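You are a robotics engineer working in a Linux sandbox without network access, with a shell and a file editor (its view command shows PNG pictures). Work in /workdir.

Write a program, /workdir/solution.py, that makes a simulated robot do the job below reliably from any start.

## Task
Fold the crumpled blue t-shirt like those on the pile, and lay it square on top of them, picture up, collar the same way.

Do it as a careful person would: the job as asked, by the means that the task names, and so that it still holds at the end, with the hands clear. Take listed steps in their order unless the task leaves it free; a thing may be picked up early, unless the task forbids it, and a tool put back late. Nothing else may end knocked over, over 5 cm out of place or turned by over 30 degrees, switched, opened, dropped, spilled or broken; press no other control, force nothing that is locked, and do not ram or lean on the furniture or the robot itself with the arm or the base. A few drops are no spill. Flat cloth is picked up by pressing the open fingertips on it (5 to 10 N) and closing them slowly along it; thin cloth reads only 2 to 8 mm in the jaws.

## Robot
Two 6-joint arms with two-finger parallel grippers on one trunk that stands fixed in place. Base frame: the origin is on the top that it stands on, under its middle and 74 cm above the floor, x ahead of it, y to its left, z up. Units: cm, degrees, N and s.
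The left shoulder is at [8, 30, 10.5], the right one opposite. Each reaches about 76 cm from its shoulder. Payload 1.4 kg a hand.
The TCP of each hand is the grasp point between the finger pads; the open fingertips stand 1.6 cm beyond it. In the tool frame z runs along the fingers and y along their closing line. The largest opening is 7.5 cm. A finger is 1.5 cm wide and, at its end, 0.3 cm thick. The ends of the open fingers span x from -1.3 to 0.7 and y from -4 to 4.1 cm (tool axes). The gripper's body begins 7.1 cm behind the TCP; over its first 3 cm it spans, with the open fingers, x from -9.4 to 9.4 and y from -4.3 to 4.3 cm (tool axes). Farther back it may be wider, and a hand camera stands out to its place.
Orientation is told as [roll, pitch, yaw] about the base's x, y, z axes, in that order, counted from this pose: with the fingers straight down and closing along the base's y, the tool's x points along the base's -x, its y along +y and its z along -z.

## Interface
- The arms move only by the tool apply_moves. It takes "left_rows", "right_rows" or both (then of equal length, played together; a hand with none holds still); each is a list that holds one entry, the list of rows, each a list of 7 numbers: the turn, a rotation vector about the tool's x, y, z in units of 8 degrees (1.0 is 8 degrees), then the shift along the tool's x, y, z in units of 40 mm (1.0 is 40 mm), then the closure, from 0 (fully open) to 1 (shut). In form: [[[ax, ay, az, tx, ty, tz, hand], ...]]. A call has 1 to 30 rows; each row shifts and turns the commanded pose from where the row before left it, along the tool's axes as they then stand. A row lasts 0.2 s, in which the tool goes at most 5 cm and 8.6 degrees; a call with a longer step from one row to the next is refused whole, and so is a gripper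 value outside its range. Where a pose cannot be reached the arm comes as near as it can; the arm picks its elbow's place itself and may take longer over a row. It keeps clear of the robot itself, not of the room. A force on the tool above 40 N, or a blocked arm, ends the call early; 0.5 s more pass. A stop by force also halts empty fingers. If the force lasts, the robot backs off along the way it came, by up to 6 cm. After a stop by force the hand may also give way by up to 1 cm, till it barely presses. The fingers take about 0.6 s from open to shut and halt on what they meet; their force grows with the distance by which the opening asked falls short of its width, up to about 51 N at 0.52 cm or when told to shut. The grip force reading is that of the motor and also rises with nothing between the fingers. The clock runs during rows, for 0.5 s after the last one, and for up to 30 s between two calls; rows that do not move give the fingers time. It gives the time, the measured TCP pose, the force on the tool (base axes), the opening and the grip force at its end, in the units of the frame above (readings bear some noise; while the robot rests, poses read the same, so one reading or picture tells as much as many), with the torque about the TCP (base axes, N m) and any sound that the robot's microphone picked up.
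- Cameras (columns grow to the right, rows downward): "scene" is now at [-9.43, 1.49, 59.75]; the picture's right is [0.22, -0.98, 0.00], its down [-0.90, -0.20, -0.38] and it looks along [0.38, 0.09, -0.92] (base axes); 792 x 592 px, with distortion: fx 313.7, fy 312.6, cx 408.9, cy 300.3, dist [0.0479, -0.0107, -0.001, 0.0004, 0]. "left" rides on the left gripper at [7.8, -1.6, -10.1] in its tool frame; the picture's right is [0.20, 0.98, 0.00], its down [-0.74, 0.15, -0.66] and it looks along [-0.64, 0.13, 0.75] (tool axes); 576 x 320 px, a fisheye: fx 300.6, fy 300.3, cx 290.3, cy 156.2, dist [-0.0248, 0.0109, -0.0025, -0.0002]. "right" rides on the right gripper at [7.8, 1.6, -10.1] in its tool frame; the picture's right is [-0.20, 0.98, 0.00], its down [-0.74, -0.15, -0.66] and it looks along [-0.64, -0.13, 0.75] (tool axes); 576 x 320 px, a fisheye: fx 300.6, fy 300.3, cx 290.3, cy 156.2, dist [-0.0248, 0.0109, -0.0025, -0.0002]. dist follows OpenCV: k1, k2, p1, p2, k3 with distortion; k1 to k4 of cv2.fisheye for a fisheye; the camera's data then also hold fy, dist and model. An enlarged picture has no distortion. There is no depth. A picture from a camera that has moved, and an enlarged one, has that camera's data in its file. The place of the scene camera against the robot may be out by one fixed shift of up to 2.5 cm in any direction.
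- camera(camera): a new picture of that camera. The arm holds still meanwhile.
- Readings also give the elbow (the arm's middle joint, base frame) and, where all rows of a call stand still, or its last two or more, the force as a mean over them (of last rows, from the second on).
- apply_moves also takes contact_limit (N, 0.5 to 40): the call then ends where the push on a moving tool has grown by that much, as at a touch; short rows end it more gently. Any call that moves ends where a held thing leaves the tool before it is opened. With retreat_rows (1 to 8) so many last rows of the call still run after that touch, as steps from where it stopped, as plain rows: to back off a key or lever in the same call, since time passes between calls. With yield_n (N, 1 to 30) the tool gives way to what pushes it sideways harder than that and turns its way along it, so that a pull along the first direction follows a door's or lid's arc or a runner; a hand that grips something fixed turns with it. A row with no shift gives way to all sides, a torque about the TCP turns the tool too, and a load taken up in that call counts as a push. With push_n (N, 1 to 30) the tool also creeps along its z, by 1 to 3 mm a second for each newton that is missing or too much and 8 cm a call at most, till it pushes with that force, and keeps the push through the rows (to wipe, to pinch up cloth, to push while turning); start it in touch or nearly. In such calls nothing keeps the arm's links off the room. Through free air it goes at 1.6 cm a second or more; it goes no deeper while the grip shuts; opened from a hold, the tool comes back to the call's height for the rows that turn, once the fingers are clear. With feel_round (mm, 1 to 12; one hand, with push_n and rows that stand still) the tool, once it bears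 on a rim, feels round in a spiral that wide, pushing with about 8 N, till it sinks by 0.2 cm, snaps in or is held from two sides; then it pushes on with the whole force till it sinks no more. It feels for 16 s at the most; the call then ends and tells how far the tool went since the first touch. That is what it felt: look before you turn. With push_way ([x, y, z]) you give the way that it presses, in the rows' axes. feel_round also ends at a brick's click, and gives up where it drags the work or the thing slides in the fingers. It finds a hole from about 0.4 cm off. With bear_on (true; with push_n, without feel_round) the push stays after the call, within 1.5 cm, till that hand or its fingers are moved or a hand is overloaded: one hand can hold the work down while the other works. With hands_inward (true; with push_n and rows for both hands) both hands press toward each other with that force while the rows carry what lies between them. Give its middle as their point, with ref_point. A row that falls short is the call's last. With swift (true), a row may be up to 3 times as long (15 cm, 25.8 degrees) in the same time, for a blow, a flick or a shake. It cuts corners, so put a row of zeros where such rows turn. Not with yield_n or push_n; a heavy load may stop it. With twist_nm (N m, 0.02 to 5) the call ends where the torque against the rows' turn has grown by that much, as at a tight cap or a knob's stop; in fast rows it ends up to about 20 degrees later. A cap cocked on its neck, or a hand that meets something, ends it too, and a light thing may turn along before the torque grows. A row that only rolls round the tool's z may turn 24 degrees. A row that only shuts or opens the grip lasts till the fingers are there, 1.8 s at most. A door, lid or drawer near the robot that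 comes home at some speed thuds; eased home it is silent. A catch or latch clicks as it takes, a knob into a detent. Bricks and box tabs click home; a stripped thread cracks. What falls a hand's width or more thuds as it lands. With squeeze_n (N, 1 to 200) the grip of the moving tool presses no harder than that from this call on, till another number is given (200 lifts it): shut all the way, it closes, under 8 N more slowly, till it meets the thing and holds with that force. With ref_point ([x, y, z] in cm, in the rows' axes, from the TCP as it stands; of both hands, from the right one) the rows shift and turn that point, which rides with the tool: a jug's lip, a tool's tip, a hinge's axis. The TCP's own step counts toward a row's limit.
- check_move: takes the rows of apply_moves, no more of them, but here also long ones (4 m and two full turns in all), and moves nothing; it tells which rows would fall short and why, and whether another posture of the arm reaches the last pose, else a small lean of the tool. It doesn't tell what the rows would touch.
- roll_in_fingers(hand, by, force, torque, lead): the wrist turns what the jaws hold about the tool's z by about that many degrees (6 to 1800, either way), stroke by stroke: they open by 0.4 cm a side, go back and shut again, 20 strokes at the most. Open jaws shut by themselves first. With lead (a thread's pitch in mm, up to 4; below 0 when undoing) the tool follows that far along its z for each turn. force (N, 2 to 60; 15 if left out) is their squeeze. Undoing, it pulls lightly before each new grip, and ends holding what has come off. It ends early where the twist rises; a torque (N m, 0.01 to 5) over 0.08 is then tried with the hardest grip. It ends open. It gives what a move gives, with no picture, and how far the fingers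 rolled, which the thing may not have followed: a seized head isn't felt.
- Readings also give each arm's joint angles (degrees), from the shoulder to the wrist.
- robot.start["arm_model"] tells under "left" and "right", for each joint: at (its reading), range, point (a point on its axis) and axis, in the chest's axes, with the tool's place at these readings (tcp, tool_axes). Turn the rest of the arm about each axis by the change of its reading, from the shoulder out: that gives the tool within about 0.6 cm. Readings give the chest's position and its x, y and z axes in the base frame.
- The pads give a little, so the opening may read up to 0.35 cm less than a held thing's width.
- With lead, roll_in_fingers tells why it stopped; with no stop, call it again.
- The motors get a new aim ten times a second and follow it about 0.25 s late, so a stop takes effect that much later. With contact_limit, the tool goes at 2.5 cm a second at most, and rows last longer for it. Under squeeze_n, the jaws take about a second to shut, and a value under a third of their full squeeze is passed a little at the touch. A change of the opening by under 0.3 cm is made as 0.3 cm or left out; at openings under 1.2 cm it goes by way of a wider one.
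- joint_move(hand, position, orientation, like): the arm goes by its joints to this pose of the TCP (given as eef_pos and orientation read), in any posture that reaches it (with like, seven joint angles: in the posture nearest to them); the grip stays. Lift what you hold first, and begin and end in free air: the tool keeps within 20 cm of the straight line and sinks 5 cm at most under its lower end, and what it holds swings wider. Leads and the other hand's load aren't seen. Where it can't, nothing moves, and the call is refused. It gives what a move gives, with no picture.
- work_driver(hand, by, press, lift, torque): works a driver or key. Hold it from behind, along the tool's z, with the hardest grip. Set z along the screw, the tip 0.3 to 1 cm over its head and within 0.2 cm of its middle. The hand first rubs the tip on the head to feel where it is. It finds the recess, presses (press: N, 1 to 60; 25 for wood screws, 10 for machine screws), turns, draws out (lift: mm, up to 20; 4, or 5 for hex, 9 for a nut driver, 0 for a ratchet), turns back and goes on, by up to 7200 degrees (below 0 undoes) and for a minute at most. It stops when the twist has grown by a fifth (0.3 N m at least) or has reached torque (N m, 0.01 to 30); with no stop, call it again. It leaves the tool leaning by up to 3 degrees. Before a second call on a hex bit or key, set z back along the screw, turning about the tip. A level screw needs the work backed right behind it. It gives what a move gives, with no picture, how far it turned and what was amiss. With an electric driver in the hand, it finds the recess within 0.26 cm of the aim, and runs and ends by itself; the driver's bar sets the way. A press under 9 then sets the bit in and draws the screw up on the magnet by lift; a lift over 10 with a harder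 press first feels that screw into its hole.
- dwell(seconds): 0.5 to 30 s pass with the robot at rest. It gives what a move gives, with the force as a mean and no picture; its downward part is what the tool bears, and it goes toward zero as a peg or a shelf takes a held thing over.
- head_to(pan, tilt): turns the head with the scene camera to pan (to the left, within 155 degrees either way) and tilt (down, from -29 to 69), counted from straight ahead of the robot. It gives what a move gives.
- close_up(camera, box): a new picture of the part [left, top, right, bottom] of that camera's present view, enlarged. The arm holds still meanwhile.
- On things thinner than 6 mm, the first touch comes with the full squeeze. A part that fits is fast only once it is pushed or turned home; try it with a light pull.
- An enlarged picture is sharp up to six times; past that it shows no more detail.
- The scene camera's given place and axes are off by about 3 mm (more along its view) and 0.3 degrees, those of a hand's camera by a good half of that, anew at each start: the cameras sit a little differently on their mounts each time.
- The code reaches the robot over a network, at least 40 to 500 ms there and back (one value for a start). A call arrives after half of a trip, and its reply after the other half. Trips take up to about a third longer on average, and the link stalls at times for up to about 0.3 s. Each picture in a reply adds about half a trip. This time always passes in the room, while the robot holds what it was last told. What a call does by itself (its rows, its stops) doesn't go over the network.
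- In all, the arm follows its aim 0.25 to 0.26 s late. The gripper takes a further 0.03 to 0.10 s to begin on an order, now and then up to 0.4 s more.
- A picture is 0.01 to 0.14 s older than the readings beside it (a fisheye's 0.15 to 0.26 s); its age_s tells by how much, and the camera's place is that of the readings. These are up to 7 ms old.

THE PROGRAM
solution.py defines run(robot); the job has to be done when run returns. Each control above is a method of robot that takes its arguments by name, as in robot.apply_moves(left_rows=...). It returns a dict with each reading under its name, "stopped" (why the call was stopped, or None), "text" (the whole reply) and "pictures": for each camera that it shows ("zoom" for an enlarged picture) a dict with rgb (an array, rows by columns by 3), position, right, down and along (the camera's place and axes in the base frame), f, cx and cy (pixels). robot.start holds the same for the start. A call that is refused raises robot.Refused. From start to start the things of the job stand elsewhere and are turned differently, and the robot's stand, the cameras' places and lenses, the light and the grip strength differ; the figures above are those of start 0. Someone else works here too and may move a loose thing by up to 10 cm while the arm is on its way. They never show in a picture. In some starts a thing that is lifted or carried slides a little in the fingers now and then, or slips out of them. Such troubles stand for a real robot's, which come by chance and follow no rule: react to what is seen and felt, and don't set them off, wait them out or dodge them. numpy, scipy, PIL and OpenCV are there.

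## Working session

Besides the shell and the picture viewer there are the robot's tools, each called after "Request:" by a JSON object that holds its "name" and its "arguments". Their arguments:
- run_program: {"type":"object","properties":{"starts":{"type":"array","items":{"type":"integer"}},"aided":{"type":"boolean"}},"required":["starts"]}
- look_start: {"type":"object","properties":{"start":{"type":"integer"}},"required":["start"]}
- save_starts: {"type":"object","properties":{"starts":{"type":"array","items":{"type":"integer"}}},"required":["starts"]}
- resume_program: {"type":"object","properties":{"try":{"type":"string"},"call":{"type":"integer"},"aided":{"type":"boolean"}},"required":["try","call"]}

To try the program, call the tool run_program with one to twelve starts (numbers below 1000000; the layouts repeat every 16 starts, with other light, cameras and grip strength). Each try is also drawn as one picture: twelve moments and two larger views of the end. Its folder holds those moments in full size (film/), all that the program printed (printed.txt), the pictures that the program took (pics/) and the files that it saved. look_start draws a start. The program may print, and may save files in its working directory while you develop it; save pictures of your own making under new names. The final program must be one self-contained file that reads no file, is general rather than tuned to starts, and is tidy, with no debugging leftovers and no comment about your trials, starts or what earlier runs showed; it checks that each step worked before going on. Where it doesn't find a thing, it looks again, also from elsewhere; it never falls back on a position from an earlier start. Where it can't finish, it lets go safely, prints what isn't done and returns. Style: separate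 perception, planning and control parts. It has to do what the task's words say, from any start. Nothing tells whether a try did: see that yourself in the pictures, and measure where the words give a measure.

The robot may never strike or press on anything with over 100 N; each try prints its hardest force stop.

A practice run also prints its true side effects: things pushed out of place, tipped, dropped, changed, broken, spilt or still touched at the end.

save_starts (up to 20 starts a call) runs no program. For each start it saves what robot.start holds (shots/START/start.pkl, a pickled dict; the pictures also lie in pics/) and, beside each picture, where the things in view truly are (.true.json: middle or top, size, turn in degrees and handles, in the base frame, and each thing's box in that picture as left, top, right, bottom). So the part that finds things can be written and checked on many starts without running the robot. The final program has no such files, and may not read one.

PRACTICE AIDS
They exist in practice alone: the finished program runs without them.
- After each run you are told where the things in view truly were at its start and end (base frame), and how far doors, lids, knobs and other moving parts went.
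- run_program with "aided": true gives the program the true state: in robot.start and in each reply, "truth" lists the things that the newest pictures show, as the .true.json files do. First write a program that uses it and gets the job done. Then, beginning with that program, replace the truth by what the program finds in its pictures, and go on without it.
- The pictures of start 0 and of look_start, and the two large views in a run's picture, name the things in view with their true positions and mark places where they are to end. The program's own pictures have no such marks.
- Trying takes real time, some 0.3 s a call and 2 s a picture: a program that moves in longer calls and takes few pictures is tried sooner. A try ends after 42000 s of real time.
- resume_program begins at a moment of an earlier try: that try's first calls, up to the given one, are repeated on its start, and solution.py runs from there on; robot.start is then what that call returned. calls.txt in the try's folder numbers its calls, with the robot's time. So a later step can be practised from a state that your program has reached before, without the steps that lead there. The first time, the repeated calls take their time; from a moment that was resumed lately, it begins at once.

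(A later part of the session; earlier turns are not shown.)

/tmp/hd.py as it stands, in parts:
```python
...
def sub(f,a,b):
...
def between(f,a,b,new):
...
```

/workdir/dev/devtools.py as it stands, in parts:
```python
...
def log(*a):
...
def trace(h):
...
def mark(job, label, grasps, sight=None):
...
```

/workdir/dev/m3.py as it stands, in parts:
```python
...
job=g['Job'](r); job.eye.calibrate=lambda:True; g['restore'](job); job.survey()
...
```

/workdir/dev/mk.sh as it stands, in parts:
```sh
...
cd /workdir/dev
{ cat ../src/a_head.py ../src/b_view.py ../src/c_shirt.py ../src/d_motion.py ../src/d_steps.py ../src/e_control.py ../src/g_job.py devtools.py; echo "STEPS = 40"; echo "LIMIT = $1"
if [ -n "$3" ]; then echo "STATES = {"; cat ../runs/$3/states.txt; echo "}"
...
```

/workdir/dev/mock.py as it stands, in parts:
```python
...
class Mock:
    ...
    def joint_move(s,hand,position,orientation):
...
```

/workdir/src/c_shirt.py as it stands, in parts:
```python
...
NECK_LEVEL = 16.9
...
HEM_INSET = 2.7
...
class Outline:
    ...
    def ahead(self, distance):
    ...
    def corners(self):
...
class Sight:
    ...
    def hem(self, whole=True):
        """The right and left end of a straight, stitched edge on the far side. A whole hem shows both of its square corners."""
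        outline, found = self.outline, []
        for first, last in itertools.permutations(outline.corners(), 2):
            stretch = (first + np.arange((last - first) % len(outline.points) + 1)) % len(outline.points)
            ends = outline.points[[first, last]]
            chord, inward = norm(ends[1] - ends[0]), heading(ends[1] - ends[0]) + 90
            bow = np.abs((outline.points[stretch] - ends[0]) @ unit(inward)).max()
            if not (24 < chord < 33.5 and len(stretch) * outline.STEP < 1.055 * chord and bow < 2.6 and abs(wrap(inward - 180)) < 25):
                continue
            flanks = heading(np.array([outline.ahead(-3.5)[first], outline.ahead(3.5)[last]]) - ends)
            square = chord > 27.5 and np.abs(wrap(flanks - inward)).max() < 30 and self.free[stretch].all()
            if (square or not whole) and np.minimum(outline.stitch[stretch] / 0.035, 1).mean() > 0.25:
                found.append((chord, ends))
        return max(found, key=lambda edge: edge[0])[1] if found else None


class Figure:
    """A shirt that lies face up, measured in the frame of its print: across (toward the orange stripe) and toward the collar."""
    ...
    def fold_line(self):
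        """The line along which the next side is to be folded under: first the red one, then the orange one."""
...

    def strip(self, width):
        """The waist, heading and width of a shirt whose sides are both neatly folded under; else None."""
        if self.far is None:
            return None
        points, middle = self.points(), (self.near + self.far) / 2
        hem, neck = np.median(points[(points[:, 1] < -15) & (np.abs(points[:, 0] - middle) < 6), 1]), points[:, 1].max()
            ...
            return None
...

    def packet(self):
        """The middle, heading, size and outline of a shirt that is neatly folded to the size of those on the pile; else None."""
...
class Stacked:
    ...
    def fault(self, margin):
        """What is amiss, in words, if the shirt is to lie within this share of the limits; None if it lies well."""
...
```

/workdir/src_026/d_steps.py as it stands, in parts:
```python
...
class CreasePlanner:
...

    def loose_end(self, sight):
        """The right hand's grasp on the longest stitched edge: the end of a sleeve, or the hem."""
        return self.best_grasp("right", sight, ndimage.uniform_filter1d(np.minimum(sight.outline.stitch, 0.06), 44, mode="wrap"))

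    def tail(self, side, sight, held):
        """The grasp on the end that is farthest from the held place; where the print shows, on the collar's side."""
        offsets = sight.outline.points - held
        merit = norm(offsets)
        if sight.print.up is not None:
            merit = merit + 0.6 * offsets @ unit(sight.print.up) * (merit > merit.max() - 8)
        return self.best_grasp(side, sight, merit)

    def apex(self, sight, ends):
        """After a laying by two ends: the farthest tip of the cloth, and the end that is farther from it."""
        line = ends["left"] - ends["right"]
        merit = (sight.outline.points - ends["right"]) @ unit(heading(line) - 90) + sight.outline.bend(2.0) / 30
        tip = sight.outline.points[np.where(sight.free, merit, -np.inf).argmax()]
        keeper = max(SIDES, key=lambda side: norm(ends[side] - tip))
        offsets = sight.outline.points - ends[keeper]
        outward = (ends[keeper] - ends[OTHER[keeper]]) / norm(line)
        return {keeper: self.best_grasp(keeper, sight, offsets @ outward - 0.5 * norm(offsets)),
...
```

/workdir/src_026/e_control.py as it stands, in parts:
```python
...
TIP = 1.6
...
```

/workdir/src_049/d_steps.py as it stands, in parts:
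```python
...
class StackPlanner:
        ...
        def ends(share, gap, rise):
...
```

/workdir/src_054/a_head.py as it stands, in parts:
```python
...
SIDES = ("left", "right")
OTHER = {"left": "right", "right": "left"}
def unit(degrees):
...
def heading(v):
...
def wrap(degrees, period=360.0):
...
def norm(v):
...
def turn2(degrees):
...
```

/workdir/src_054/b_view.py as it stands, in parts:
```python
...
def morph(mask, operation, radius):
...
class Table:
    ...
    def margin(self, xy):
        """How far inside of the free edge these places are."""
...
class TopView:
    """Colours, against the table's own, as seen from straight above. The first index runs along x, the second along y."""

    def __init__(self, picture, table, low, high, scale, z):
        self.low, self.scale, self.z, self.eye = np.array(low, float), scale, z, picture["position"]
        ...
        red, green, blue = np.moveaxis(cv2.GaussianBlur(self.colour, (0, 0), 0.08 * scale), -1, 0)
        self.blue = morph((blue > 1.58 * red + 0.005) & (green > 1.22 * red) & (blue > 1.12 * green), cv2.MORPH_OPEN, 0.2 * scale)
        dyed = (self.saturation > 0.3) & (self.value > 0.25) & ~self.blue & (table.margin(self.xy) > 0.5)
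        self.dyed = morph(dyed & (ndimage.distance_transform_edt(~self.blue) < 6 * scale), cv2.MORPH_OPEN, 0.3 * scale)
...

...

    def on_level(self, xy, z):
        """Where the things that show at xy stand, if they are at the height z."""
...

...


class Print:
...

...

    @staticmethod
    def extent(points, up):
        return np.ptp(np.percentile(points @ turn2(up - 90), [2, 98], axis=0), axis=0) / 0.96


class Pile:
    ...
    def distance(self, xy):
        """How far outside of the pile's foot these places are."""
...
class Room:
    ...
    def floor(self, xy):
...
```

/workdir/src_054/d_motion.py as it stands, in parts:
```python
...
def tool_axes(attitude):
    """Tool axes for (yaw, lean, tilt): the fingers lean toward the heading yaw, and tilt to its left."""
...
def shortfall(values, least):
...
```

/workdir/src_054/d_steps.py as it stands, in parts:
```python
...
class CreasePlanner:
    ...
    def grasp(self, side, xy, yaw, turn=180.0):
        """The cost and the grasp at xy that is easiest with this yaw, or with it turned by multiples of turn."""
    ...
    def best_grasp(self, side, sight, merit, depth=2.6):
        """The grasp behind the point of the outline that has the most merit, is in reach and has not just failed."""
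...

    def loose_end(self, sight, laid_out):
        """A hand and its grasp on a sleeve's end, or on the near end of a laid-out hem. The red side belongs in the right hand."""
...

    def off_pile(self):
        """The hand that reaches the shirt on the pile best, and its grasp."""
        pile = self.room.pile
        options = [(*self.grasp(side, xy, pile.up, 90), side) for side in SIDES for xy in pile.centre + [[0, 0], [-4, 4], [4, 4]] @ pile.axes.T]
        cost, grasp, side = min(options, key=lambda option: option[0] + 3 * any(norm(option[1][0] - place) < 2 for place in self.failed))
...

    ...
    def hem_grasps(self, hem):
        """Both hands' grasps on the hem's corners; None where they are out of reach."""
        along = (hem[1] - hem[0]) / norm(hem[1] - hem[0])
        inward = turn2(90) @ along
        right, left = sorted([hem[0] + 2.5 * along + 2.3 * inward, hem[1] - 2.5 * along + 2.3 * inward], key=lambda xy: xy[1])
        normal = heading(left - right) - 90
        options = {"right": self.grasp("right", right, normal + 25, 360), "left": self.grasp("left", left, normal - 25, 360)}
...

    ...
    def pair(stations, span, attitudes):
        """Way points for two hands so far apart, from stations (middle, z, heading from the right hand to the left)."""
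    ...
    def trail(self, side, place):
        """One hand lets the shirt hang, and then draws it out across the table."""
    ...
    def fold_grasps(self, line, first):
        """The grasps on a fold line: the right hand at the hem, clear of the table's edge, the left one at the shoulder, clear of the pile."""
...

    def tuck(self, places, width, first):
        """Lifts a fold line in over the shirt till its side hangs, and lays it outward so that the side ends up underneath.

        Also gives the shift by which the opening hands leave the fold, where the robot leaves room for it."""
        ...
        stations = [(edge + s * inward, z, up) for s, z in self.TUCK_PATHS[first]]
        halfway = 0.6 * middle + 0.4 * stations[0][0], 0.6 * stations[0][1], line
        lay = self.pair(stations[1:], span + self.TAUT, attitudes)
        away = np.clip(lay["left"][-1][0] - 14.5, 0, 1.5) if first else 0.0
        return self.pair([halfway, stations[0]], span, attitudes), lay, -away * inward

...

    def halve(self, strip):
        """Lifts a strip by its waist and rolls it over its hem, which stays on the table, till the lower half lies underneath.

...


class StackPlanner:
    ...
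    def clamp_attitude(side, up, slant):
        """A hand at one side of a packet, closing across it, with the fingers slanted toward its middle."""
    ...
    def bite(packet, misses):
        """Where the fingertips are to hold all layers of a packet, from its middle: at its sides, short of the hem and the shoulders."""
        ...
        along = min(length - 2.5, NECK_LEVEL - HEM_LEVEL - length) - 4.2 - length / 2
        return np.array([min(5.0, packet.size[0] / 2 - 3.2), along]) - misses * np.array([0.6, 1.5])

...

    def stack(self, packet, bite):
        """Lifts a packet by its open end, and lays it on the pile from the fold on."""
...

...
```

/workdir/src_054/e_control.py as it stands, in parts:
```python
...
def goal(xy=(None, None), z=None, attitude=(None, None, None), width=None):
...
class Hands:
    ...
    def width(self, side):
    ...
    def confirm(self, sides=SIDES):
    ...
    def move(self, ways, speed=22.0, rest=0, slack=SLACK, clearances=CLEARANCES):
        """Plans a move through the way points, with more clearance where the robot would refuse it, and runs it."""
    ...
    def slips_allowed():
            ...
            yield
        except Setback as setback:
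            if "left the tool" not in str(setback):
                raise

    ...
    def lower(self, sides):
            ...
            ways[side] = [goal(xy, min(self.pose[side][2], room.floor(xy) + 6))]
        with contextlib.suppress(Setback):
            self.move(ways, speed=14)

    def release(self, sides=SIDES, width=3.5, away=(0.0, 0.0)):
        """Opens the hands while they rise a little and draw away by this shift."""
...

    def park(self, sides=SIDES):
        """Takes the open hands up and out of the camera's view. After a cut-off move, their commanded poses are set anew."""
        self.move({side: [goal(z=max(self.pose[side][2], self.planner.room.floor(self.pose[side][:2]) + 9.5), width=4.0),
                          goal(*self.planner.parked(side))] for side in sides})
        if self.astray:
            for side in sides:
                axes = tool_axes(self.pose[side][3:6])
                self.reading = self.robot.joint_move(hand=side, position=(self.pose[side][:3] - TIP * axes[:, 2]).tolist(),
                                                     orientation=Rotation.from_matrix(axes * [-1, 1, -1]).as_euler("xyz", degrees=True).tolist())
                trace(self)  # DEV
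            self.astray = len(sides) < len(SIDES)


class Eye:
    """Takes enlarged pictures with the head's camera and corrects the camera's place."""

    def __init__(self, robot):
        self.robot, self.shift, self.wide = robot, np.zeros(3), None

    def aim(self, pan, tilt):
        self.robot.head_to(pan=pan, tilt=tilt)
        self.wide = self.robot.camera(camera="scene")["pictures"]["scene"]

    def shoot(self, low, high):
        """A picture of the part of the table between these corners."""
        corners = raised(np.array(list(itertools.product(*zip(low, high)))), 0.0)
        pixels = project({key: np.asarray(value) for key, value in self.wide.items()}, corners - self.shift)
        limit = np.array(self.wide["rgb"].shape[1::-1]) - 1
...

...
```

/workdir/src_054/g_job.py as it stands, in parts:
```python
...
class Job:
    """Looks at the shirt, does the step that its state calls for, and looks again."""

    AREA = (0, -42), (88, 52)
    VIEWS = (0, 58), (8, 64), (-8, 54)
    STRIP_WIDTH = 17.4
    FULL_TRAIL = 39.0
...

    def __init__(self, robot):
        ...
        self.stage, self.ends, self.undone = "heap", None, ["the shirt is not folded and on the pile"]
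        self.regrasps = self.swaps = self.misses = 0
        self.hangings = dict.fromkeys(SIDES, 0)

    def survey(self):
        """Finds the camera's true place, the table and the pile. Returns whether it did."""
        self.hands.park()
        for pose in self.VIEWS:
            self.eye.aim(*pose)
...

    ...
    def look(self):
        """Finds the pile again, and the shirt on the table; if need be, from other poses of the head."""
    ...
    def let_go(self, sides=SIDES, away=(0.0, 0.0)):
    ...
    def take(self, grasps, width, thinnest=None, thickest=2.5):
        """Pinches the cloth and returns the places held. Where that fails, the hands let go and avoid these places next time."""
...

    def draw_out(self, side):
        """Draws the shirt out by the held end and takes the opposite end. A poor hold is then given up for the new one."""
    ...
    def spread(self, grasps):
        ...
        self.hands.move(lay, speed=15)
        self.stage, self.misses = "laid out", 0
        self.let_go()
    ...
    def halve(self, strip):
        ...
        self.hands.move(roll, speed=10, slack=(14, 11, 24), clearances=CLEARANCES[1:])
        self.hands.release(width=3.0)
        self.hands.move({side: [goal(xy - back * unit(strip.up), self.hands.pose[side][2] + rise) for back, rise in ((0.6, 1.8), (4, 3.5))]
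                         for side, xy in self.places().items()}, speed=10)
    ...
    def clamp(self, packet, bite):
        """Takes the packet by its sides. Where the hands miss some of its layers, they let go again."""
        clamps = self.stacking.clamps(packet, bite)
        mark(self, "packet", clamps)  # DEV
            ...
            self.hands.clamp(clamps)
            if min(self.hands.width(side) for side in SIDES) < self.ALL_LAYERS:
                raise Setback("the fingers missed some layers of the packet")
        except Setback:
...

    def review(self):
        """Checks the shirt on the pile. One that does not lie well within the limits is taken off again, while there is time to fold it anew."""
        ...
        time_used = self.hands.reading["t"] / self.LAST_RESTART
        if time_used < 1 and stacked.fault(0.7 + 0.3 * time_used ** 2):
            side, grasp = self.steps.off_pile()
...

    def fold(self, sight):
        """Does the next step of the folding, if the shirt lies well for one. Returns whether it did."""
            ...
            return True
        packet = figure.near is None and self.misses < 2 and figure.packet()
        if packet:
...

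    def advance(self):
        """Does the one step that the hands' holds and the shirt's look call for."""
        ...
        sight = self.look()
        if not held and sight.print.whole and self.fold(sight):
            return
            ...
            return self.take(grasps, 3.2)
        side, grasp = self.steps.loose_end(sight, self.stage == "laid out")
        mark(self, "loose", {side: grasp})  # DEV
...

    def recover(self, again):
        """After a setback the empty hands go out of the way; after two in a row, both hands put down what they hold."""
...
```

```bash
cd /workdir; cat > /tmp/e1.py <<'E'
exec(open('/tmp/hd.py').read())
# --- perception
sub('b_view.py','''        self.blue = morph((blue > 1.58 * red + 0.005) & (green > 1.22 * red) & (blue > 1.12 * green), cv2.MORPH_OPEN, 0.2 * scale)
''','''        bluish = morph((blue > 1.58 * red + 0.005) & (green > 1.22 * red) & (blue > 1.12 * green), cv2.MORPH_OPEN, 0.2 * scale)
        on_table, above_table = (bluish & (table.margin(self.on_level(self.xy, level)) > 0.5) for level in (0.0, 10.0))
        as_light = blue > 0.6 * np.median(np.append(blue[on_table], 0))
        self.blue = ndimage.binary_propagation(on_table, mask=on_table | (above_table & as_light))
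''')
sub('b_view.py','''    """Colours, against the table's own, as seen from straight above. The first index runs along x, the second along y."""''',
'''    """Colours, against the table's own, as seen from straight above. The first index runs along x, the second along y.

    Blue that shows beyond the table's edge counts only as the raised part of cloth on the table."""''')
between('c_shirt.py','''            bow = np.abs((outline.points[stretch]''','''        return max(found''','''            bow, askew = np.abs((outline.points[stretch] - ends[0]) @ unit(inward)).max(), abs(wrap(inward - 180))
            if not (24 < chord < 33.5 and len(stretch) * outline.STEP < 1.06 * chord and bow < 3.2 and askew < 25):
                continue
            flanks = heading(np.array([outline.ahead(-3.5)[first], outline.ahead(3.5)[last]]) - ends)
            square = chord > 26.5 and np.abs(wrap(flanks - inward)).max() < 32 and self.free[stretch].mean() > 0.85
            stitched = np.minimum(outline.stitch[stretch] / 0.035, 1).mean()
            if (square or not whole) and stitched > 0.1 + 0.1 * bow + 0.025 * askew:
                found.append((chord, ends))
''')
sub('c_shirt.py','''A whole hem shows both of its square corners."""''','''A whole hem shows both of its square corners.

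        The more an edge is bowed or askew, the plainer its stitches have to be."""''')
sub('c_shirt.py','''    def strip(self, width):''','''    def red_edge(self):
        """The ends of a line that runs just inside of the red side's edge, at the hem and at the shoulder."""
        points = self.points()
        levels = points[points[:, 0] < -3, 1].min(initial=0) + HEM_INSET + 0.3, NECK_LEVEL - 4.4
        return [self.place(points[np.abs(points[:, 1] - level) < 1.5, 0].min(initial=0) + 1.2, level) for level in levels]

    def strip(self, width):''')
# --- planning
between('d_steps.py','''    def loose_end(self''','''    @staticmethod
    def depth(''','''    def loose_end(self, sight):
        """The right hand's grasp on the most plainly stitched edge of a heap."""
        stitched = ndimage.uniform_filter1d(np.minimum(sight.outline.stitch, 0.06), 44, mode="wrap")
        return {"right": self.best_grasp("right", sight, stitched + 0.0008 * norm(sight.outline.points - sight.centre))}

    def sleeve(self, sight, near):
        """The grasp on the near or the far sleeve of a shirt that lies with its collar to the left. The red side belongs in the right hand."""
        side = "right" if bool(sight.print.stripes) == near else "left"
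        return {side: self.best_grasp(side, sight, sight.outline.points @ unit(150 if near else 30))}

    def shoulder(self, centre, up):
        """The left hand's grasp on the red shoulder of a packet whose print lies so; after a miss, nearer to the print."""
        places = centre + np.array([[-5.3, 10.5], [-3.5, 7.5], [0, 5], [0, 0]]) @ turn2(up - 90).T
        return {"left": self.grasp("left", places[min(len(self.failed), 3)], up - 185, 360)[1]}

    def tail(self, side, sight, held, nearness=0.0):
        """The grasp on the end that is farthest from the held place, with so much preference for its near side."""
        return {side: self.best_grasp(side, sight, norm(sight.outline.points - held) - nearness * sight.outline.points[:, 0])}

''')
sub('d_steps.py','''        """Both hands' grasps on the hem's corners; None where they are out of reach."""
        along = (hem[1] - hem[0]) / norm(hem[1] - hem[0])
        inward = turn2(90) @ along
        right, left = sorted([hem[0] + 2.5 * along + 2.3 * inward, hem[1] - 2.5 * along + 2.3 * inward], key=lambda xy: xy[1])
''','''        """Both hands' grasps on the hem's corners, clear of the pile; None where they are out of reach."""
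        along, inset = unit(heading(hem[1] - hem[0])), np.arange(2.5, 5.6, 0.25)[:, None]
        rows = (end + sign * inset * along + 2.3 * turn2(90) @ along for end, sign in zip(hem, (1, -1)))
        right, left = (row[np.argmin(shortfall(self.room.pile.distance(row), self.PILE_GAP) + 0.01 * inset[:, 0])] for row in rows)
''')
sub('d_steps.py','''    def tuck(self, places, width, first):
        """Lifts a fold line in over the shirt till its side hangs, and lays it outward so that the side ends up underneath.
''','''    def tuck(self, places, width, first, higher):
        """Lifts a fold line in over the shirt till its side hangs, or so much higher, and lays it outward with the side underneath.
''')
sub('d_steps.py','''        halfway = 0.6 * middle + 0.4 * stations[0][0], 0.6 * stations[0][1], line
''','''        top, height, _ = stations[0]
        hang = self.pair([(0.6 * middle + 0.4 * top, 0.6 * height, line), (top, height + higher, up)], span, attitudes)
''')
sub('d_steps.py','''        return self.pair([halfway, stations[0]], span, attitudes), lay, -away * inward''','''        return hang, lay, -away * inward''')
between('d_steps.py','''        return np.array([min(5.0, packet.size[0] / 2 - 3.2), along])''','''    def stack(self''','''        return np.array([min(5.0, packet.size[0] / 2 - 3.2), along]) - min(misses, 1) * np.array([0.4, 1.5])

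    def clamps(self, packet, bite, thin):
        """For each hand: where its fingertips are to meet, its attitude, and how far behind that place the bare table begins.

        A hand that has caught too few layers before reaches deeper, with more slant."""
        beside, clamps = packet.outline[np.abs(packet.outline[:, 1] - bite[1]) < 2, 0], {}
        for side, sign, slant, gap in (("left", 1, 22, 0.8), ("right", -1, 28, 1.6)):
            deeper = 1.3 if side in thin else 0.0
            clamps[side] = (packet.centre + turn2(packet.up - 90) @ [sign * (bite[0] - deeper), bite[1]],
                            self.clamp_attitude(side, packet.up, slant + 7 * deeper), np.clip((sign * beside).max() + gap - bite[0], 5.8, 8.5) + deeper)
        return clamps

''')
# --- control
between('e_control.py','''    def park(self''','''class Eye''','''    def park(self, sides=SIDES):
        """Takes the open hands up and out of the camera's view; aslant where they can't rise straight."""
        def ways(share):
            parked = {side: self.planner.parked(side) for side in sides}
            return {side: [goal(self.pose[side][:2] + share * (place[0] - self.pose[side][:2]),
                                max(self.pose[side][2], self.planner.room.floor(self.pose[side][:2]) + 9.5), width=4.0), goal(*place)]
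                    for side, place in parked.items()}

        try:
            self.move(ways(0.0))
        except Setback:
            self.move(ways(0.5), speed=12)
        if self.astray:
            self.realign(sides)

    def realign(self, sides):
        """Sets the robot's commanded poses anew, after a move that was cut off."""
        with contextlib.suppress(self.robot.Refused):
            for side in sides:
                axes = tool_axes(self.pose[side][3:6])
                self.reading = self.robot.joint_move(hand=side, position=(self.pose[side][:3] - TIP * axes[:, 2]).tolist(),
                                                     orientation=Rotation.from_matrix(axes * [-1, 1, -1]).as_euler("xyz", degrees=True).tolist())
                trace(self)  # DEV
            self.astray = len(sides) < len(SIDES)


''')
# --- job
sub('g_job.py','''    """Looks at the shirt, does the step that its state calls for, and looks again."""
''','''    """Looks at the shirt, does the step that its state calls for, and looks again.

    The stage tells how the last step has left it: "heap", "spread", "one side" folded, "strip", "packet", "stacked" and "over";
    or "opened" on one side, to be spread anew."""
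''')
sub('g_job.py','''        self.regrasps = self.swaps = self.misses = 0
        self.hangings = dict.fromkeys(SIDES, 0)
''','''        self.regrasps = self.swaps = self.reopenings = self.misses = 0
        self.hangings, self.thin = dict.fromkeys(SIDES, 0), []
''')
sub('g_job.py','''        self.hands.park()
        for pose in self.VIEWS:''','''        with contextlib.suppress(Setback):
            self.hands.park()
        for pose in self.VIEWS:''')
between('g_job.py','''    def draw_out(self''','''        poor = ''','''    def trail(self, side):
        """Lets the shirt hang from one hand, draws it out across the table, and looks at it."""
        self.stage, self.regrasps = "heap", 0
        hang, lay = self.steps.trail(side, self.hands.pose[side])
        self.hands.move(hang, rest=3)
        self.hands.confirm([side])
        self.hands.move(lay, speed=18)
        self.hands.confirm([side])
        return self.look()

    def draw_out(self, side):
        """Draws the shirt out by the held end and takes the opposite end. A poor hold is then given up for the new one."""
        sight, held = self.trail(side), self.places()[side]
        grasps = self.steps.tail(OTHER[side], sight, held)
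        mark(self, "tail", grasps)  # DEV
        log("   trail", norm(sight.outline.points - held).max())  # DEV
        self.take(grasps, 3.2)
''')
between('g_job.py','''        self.stage, self.misses = "laid out", 0''','''    def halve(self''','''        self.stage, self.reopenings = "spread", 0
        self.let_go()

    def tuck(self, places, stage, higher=0.0):
        """Folds under the side that is held at these places: the orange one for a strip, else the red one."""
        hang, lay, away = self.steps.tuck(places, self.STRIP_WIDTH, stage != "strip", higher)
        self.hands.move(hang, speed=14, rest=2)
        self.hands.confirm()
        self.hands.move(lay, speed=10)
        self.stage = stage
        self.let_go(away=away)

''')
sub('g_job.py','''        self.hands.release(width=3.0)
''','''        self.stage, self.misses, self.thin = "packet", 0, []
        self.hands.release(width=3.0)
''')
sub('g_job.py','''        clamps = self.stacking.clamps(packet, bite)''','''        clamps = self.stacking.clamps(packet, bite, self.thin)''')
sub('g_job.py','''            if min(self.hands.width(side) for side in SIDES) < self.ALL_LAYERS:
''','''            self.thin = [side for side in SIDES if self.hands.width(side) < self.ALL_LAYERS]
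            if self.thin:
''')
between('g_job.py','''    def review(self''','''        pile = self.room.pile
        low, high''','''    def peel(self, centre, up):
        """Draws a packet, whose print lies so, out by its top layers, and lays it by its red side so that the other one falls open."""
        grasps = self.steps.shoulder(centre, up)
        mark(self, "peel", grasps)  # DEV
        self.take(grasps, 3.5)
        grasps = self.steps.tail("right", self.trail("left"), self.places()["left"], 0.7)
        mark(self, "near", grasps)  # DEV
        self.take(grasps, 3.2)
        self.tuck(self.places(), "opened", 4.0)

    def review(self):
        """Checks the shirt on the pile. One that does not lie well within the limits is taken off again, while there is time to fold it anew."""
''')
between('g_job.py','''        if time_used < 1 and stacked''','''    def fold(self''','''        if time_used > 1 or not stacked.fault(0.7 + 0.3 * time_used ** 2):
            self.stage, fault = "over", stacked.fault(1.0)
            self.undone = [f"the shirt is on the pile, but {fault}"] if fault else []
        elif len(self.steps.failed) > 3:
            self.stage = "heap"
        elif stacked.print.whole:
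            self.peel(stacked.print.centre, stacked.print.up)
        else:
            self.peel(pile.print_centre, pile.up)

''')
between('g_job.py','''        packet = figure.near is None''','''    def advance(self''','''        packet = figure.near is None and self.misses < 3 and figure.packet()
        if packet:
            self.stack(packet)
            return True
        line = figure.fold_line()
        grasps = line and self.steps.fold_grasps(line, figure.near is None)
        if grasps:
            mark(self, "tuck", grasps)  # DEV
            self.tuck(self.take(grasps, 4.6, {"right": self.BOTH_LAYERS}), "one side" if figure.near is None else "strip")
        return bool(grasps)

    def unfold(self, sight):
        """Opens a packet or a strip that has come out badly. A strip keeps its first fold, once. Returns whether it did."""
        if self.stage == "packet":
            self.peel(sight.print.centre, sight.print.up)
            return True
        grasps = self.stage == "strip" and self.steps.fold_grasps(Figure(sight).red_edge(), True)
        if grasps:
            mark(self, "reopen", grasps)  # DEV
            places = self.take(grasps, 4.0)
            self.reopenings += 1
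            self.tuck(places, "one side" if self.reopenings == 1 else "opened", 4.0)
        return bool(grasps)

''')
sub('g_job.py','''        if not held and sight.print.whole and self.fold(sight):''','''        if not held and sight.print.whole and self.stage != "opened" and (self.fold(sight) or self.unfold(sight)):''')
between('g_job.py','''        side, grasp = self.steps.loose_end''','''    def recover(self''','''        laid_out = self.stage in ("spread", "one side", "opened")
        grasps = self.steps.sleeve(sight, self.stage == "spread") if laid_out else self.steps.loose_end(sight)
        mark(self, "sleeve" if laid_out else "loose", grasps)  # DEV
        self.take(grasps, 3.5, thickest=2.5 if laid_out or self.steps.failed else self.THICK)

''')
sub('g_job.py','''    except Setback as setback:
        job.undone''','''    except (Setback, robot.Refused) as setback:
        job.undone''')
E
python3 /tmp/e1.py && bash dev/mk.sh 600 && cat dev/m3.py | head -60
```

```text
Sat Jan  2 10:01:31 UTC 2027
import sys,os,runpy,pickle,numpy as np,glob,time
sys.path.insert(0,'/workdir/dev'); import mock
os.makedirs('/tmp/mock',exist_ok=True); os.chdir('/tmp/mock'); os.system('rm -f *')
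g=runpy.run_path('/workdir/solution.py'); n=int(sys.argv[1])
class M(mock.Mock):
    def close_up(s,camera,box):
        return dict(s.r,pictures={'zoom':s.pics.pop(0)})
    def apply_moves(s,**k):
        r=super().apply_moves(**k)
        for q in ('left','right'):
            if getattr(s,'thick',0): r[q+'_gripper_width']=max(r[q+'_gripper_width'],.7)
        return r
r=M(n,[]); r.pics=[]
def L(run,k): return [dict(p[0]) for p in pickle.load(open(f'/workdir/runs/{run}/look{k:02d}.pkl','rb'))['pics']]
looks=[a.split(':') for a in sys.argv[2:]]
r.pics=[L(looks[0][0],1)[0]]+[p for run,ks in looks for k in ks.split(',') for p in L(run,int(k))]
job=g['Job'](r); job.eye.calibrate=lambda:True; g['restore'](job); job.survey()
st=job.stack
def stack(p): r.thick=1; return st(p)
job.stack=stack
try:
    while job.stage!='over' and r.pics: t=time.time(); job.advance(); print('cpu',round(time.time()-t,1))
finally: os.system("grep -v '   H' log.txt | sed 's/ e\\[[^]]*\\]//g; s/ F[-0-9.]*//g; s/array//g' | cut -c1-170")
```

```bash
cd /workdir && wc -l src/*.py && ls dev && cat dev/mk.sh && cat src/a_head.py
```

```text
   42 src/a_head.py
  206 src/b_view.py
  202 src/c_shirt.py
  181 src/d_motion.py
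  331 src/d_steps.py
  286 src/e_control.py
  362 src/g_job.py
 1610 total
ab.py
at.py
base.py
bias.py
both.sh
cl.py
devtools.py
e1.py
e10.py
e11.py
e12.py
e13.py
e14.py
e15.py
e16.py
e17.py
e2.py
e3.py
e4.py
e5.py
e6.py
e7.py
e8.py
e9.py
ed.py
fakeroom.py
fitcol.py
fitcol2.py
fitcol3.py
geo.py
heap.py
hemfeat.py
hemnow.py
hv.py
keys.py
kin.py
lg.sh
lib.py
lib2.py
lines.py
m3.py
mk.sh
mock.py
mont.py
per.py
pf.py
pk.py
pl.py
pp.py
prof.py
res.py
see.py
shape.py
shifts.json
show.sh
sk.py
sp.py
sq.sh
st.py
sum.sh
tr.py
tv.py
widths.py
wr.sh
x.py
xs.py
y.py
zoom.py
#!/bin/bash
# mk.sh limit [extra.py] [try]
cd /workdir/dev
{ cat ../src/a_head.py ../src/b_view.py ../src/c_shirt.py ../src/d_motion.py ../src/d_steps.py ../src/e_control.py ../src/g_job.py devtools.py; echo "STEPS = 40"; echo "LIMIT = $1"
if [ -n "$3" ]; then echo "STATES = {"; cat ../runs/$3/states.txt; echo "}"
python3 - <<PY
import pickle,numpy as np,glob
n="$3".split('_')[1]
f=sorted(glob.glob('../runs/$3/look01.pkl'))[0]
print("OLD_PILE =", {k:(v.tolist() if isinstance(v,np.ndarray) else float(v)) for k,v in pickle.load(open(f,'rb'))['pile'].items()})
print("OLD_EDGE =", pickle.load(open(f,'rb'))['edge'].tolist())
PY
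fi; if [ -n "$2" ]; then cat $2; fi; } > ../solution.py; python3 -m py_compile ../solution.py; date
import contextlib
import itertools
import re
from collections import namedtuple

import cv2
import numpy as np
from scipy import ndimage, optimize, spatial
from scipy.spatial.transform import Rotation

SIDES = ("left", "right")
OTHER = {"left": "right", "right": "left"}


def unit(degrees):
    a = np.radians(degrees)
    return np.stack([np.cos(a), np.sin(a)], -1)


def heading(v):
    return np.degrees(np.arctan2(v[..., 1], v[..., 0]))


def wrap(degrees, period=360.0):
    return (degrees + period / 2) % period - period / 2


def norm(v):
    return np.linalg.norm(v, axis=-1)


def turn2(degrees):
    c, s = unit(degrees)
    return np.array([[c, -s], [s, c]])


def segment_distance(p, a, b):
    ab = b - a
    t = np.clip(((p - a) * ab).sum(-1) / ((ab * ab).sum(-1) + 1e-9), 0, 1)
    return norm(p - a - t[..., None] * ab)
```

```bash
cd /workdir && cat src/b_view.py
```

```text
# ======================================================================
# Perception: pictures, table and pile
# ======================================================================

PRINT_SIZE = np.array([12.4, 8.3])
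PRINT_HUES = ((355, 12), (47, 12), (135, 30), (322, 18), (21, 12))
FOLDED_SIZE = np.array([18.9, 22.9])
FOLDED_HEIGHT = 2.1
ROUNDED_EDGE = 1.3


def project(picture, points):
    offset = points - picture["position"]
    depth = np.maximum(offset @ picture["along"], 1e-3)
    return np.stack([picture["cx"] + picture["f"] * (offset @ picture["right"]) / depth,
                     picture["cy"] + picture["f"] * (offset @ picture["down"]) / depth], -1)


def raised(xy, z):
    return np.concatenate([xy, np.full(np.shape(xy)[:-1] + (1,), z)], -1)


def sample(image, index):
    return ndimage.map_coordinates(image, np.moveaxis(index, -1, 0), order=1, mode="nearest")


def disc(radius):
    return cv2.getStructuringElement(cv2.MORPH_ELLIPSE, (2 * max(1, round(radius)) + 1,) * 2)


def morph(mask, operation, radius):
    return cv2.morphologyEx(mask.astype(np.uint8), operation, disc(radius)) > 0


def blobs(mask, least):
    """The connected parts of a mask that have so many pixels, the largest first."""
    labels, _ = ndimage.label(mask)
    sizes = np.bincount(labels.ravel())
    return [labels == k for k in np.argsort(-sizes) if k and sizes[k] >= least]


def camera_shift(picture):
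    """The error of the camera's given place, from the inner ends of the arms' foot plates."""
    grey = cv2.GaussianBlur(np.log(picture["rgb"].mean(2).astype(np.float32) + 20), (0, 0), 1.2)
    along, across = np.linspace(20.8, 24.5, 6), np.linspace(3.5, 8.5, 12)
    edge = [(2.5, y, 0.0, -1, 0) for y in along] + [(9.5, y, 0.4, 1, 0) for y in along] + [(x, 20.0, 0.0, 0, -1) for x in across]
    edge = np.vstack([edge, np.array(edge) * [1, -1, 1, 1, -1]])
    points, normals = edge[:, :3], raised(edge[:, 3:], 0.0)

    def contrast(shift, reach):
        outer, inner = (sample(grey, project(picture, points + k * reach * normals - shift[..., None, :])[..., ::-1]) for k in (1, -1))
        return np.minimum(outer - inner, 1.0).mean(-1)

    best = np.zeros(3)
    for span, reach in ((3.6, 0.35), (0.6, 0.1)):
        steps = np.linspace(-span, span, 25)
        shifts = best + np.stack(np.meshgrid(steps, steps, steps), -1).reshape(-1, 3)
        best = shifts[contrast(shifts, reach).argmax()]
    return best if contrast(best, 0.3) > 0.4 else None


def rectify(picture, low, high, scale, z):
    """The picture as if taken from straight above the level z: the places of its pixels and their colours."""
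    xy = np.asarray(low, float) + np.moveaxis(np.indices((np.subtract(high, low) * scale).astype(int)), 0, -1) / scale
    pixels = project(picture, raised(xy, z)).astype(np.float32)
    smooth = cv2.GaussianBlur(picture["rgb"].astype(np.float32), (0, 0), 0.7)
    return xy, cv2.remap(smooth, pixels[..., 0], pixels[..., 1], cv2.INTER_LINEAR)


class Table:
    """The colour of the table's top and its free edge."""

    LOW, HIGH = np.array([15.0, -40.0]), np.array([75.0, 38.0])

    def __init__(self, picture):
        xy, rgb = rectify(picture, self.LOW, self.HIGH, 4, 0.0)
        near = norm(xy - [15, 0]) < 22
        light = rgb.sum(-1) >= 0.72 * np.percentile(rgb[near].sum(-1), 95)
        self.white = np.median(rgb[near & light], 0)
        lightness = cv2.GaussianBlur((rgb / self.white).min(-1), (0, 0), 1.0)
        slope = np.stack(np.gradient(np.log(lightness + 0.1)), -1)
        rim = (norm(slope) > 0.03) & (ndimage.maximum_filter(lightness, 7) > 0.55) & (ndimage.minimum_filter(rgb.sum(-1), 9) > 0)
        points, outward, weight = xy[rim], heading(-slope[rim]), np.minimum(norm(slope[rim]), 0.15)

        def longest(facing):
            chosen = np.abs(wrap(outward - facing)) < 12
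            votes, offsets = np.histogram(points[chosen] @ unit(facing), np.arange(5, 90, 0.1), weights=weight[chosen])
            votes = ndimage.gaussian_filter1d(votes.astype(float), 3)
            return votes.max(), facing, offsets[votes.argmax()] + 0.05

        _, facing, offset = max(longest(facing) for facing in np.arange(-180, 180, 0.5))
        self.edge = np.r_[unit(facing), -offset]

    def margin(self, xy):
        """How far inside of the free edge these places are."""
        return -(xy @ self.edge[:2] + self.edge[2])


class TopView:
    """Colours, against the table's own, as seen from straight above. The first index runs along x, the second along y.

    Blue that shows beyond the table's edge counts only as the raised part of cloth on the table."""

    def __init__(self, picture, table, low, high, scale, z):
        self.low, self.scale, self.z, self.eye = np.array(low, float), scale, z, picture["position"]
        self.xy, rgb = rectify(picture, low, high, scale, z)
        self.colour = (rgb / table.white).astype(np.float32)
        self.hue, self.saturation, self.value = np.moveaxis(cv2.cvtColor(self.colour, cv2.COLOR_RGB2HSV), -1, 0)
        red, green, blue = np.moveaxis(cv2.GaussianBlur(self.colour, (0, 0), 0.08 * scale), -1, 0)
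        bluish = morph((blue > 1.58 * red + 0.005) & (green > 1.22 * red) & (blue > 1.12 * green), cv2.MORPH_OPEN, 0.2 * scale)
        on_table, above_table = (bluish & (table.margin(self.on_level(self.xy, level)) > 0.5) for level in (0.0, 10.0))
        as_light = blue > 0.6 * np.median(np.append(blue[on_table], 0))
        self.blue = ndimage.binary_propagation(on_table, mask=on_table | (above_table & as_light))
        dyed = (self.saturation > 0.3) & (self.value > 0.25) & ~self.blue & (table.margin(self.xy) > 0.5)
        self.dyed = morph(dyed & (ndimage.distance_transform_edt(~self.blue) < 6 * scale), cv2.MORPH_OPEN, 0.3 * scale)
        bar = morph(self.dyed, cv2.MORPH_DILATE, 2 * scale) & morph(self.blue | self.dyed, cv2.MORPH_CLOSE, 1.2 * scale)
        self.cloth = ndimage.binary_fill_holes(self.blue | self.dyed | bar)

    def at(self, image, xy):
        return sample(image.astype(np.float32), (xy - self.low) * self.scale)

    def on_level(self, xy, z):
        """Where the things that show at xy stand, if they are at the height z."""
        return self.eye[:2] + (xy - self.eye[:2]) * (self.eye[2] - z) / (self.eye[2] - self.z)

    def patches(self, mask, area):
        return blobs(mask, area * self.scale ** 2)


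class Print:
    """What shows of the picture on a shirt: five stripes, red at the left as the collar points up."""

    def __init__(self, view, cloth):
        stripes = [cloth & ~view.blue & (view.saturation > 0.25) & (view.value > 0.25) & (np.abs(wrap(view.hue - hue)) < reach)
                   for hue, reach in PRINT_HUES]
        stripes = [morph(stripe, cv2.MORPH_OPEN, 0.2 * view.scale) for stripe in stripes]
        self.stripes = {k: view.xy[s].mean(0) for k, s in enumerate(stripes) if s.sum() > 1.5 * view.scale ** 2}
        self.up = self.centre = None
        self.whole = False
        if len(self.stripes) < 2:
            return
        self.up = float(heading(np.polyfit(list(self.stripes), np.array(list(self.stripes.values())), 1)[0])) + 90
        patch = blobs(morph(cloth & ~view.blue, cv2.MORPH_OPEN, 0.4 * view.scale), 0)
        if not patch:
            return
        points = view.xy[max(patch, key=lambda part: (part & np.any(stripes, 0)).sum())]
        self.centre, self.area = points.mean(0), len(points) / view.scale ** 2
        self.whole = len(self.stripes) >= 4 and self.area > 0.7 * PRINT_SIZE.prod()
        if self.whole:
            self.up += min(np.arange(-10, 10, 0.25), key=lambda a: self.extent(points, self.up + a).prod())
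        self.size = self.extent(points, self.up)

    @staticmethod
    def extent(points, up):
        return np.ptp(np.percentile(points @ turn2(up - 90), [2, 98], axis=0), axis=0) / 0.96


class Pile:
    """The stack of folded shirts: the middle of its top, its height, and the heading of its collar.

    Its height is the one at which its outline best fits the size of a folded shirt."""

    def __init__(self, view, cloth, picture):
        self.up, self.axes, fits = picture.up, turn2(picture.up - 90), []
        for height in FOLDED_HEIGHT * np.arange(1, 7):
            foot, top = (np.percentile(view.on_level(view.xy[cloth], z) @ self.axes, [0.3, 99.7], axis=0) for z in (0.5, height - 0.7))
            low, high = np.maximum(foot[0], top[0]), np.minimum(foot[1], top[1])
            fits.append((norm(high - low + 2 * ROUNDED_EDGE - FOLDED_SIZE), height, *(low + high) / 2))
        self.misfit, self.height, across, along = min(fits)
        self.print_centre = view.on_level(picture.centre, self.height)
        self.centre = self.axes @ [(across + self.print_centre @ self.axes[:, 0]) / 2, along]
        self.shadow = spatial.ConvexHull(view.on_level(view.xy[cloth], 0.0)).equations

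    def distance(self, xy):
        """How far outside of the pile's foot these places are."""
        beyond = np.abs((xy - self.centre) @ self.axes) - FOLDED_SIZE / 2
        return norm(np.maximum(beyond, 0)) + np.minimum(beyond.max(-1), 0)

    def hides(self, xy, reach):
        """Whether the pile shows at these places of the table's top, or within reach of them."""
        return (xy @ self.shadow[:, :2].T + self.shadow[:, 2]).max(-1) < reach


def find_pile(view, known=None):
    """The patch of cloth with a whole print that best fits the size of a folded shirt; near its last place, if that is known."""
    prints = [(cloth, Print(view, cloth)) for cloth in view.patches(view.cloth, 250)]
    piles = [Pile(view, cloth, picture) for cloth, picture in prints if picture.whole]
    piles = [pile for pile in piles if (pile.misfit < 1.5 and norm(pile.centre - known.centre) < 14 if known else pile.misfit < 3.0)]
    return min(piles, key=lambda pile: pile.misfit, default=None)


class Room:
    """What the arms have to keep clear of. A wall is reckoned with behind the table."""

    TABLE_DEPTH = 75.0

    def __init__(self):
        self.table = self.pile = None

    def floor(self, xy):
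        if self.pile is None:
            return np.zeros(np.shape(xy)[:-1])
        return self.pile.height * np.clip(1 - self.pile.distance(xy) / 1.5, 0, 1)

    def wall_distance(self, xy):
        return self.TABLE_DEPTH - (self.table.margin(xy) if self.table else 0 * xy[..., 0])
```

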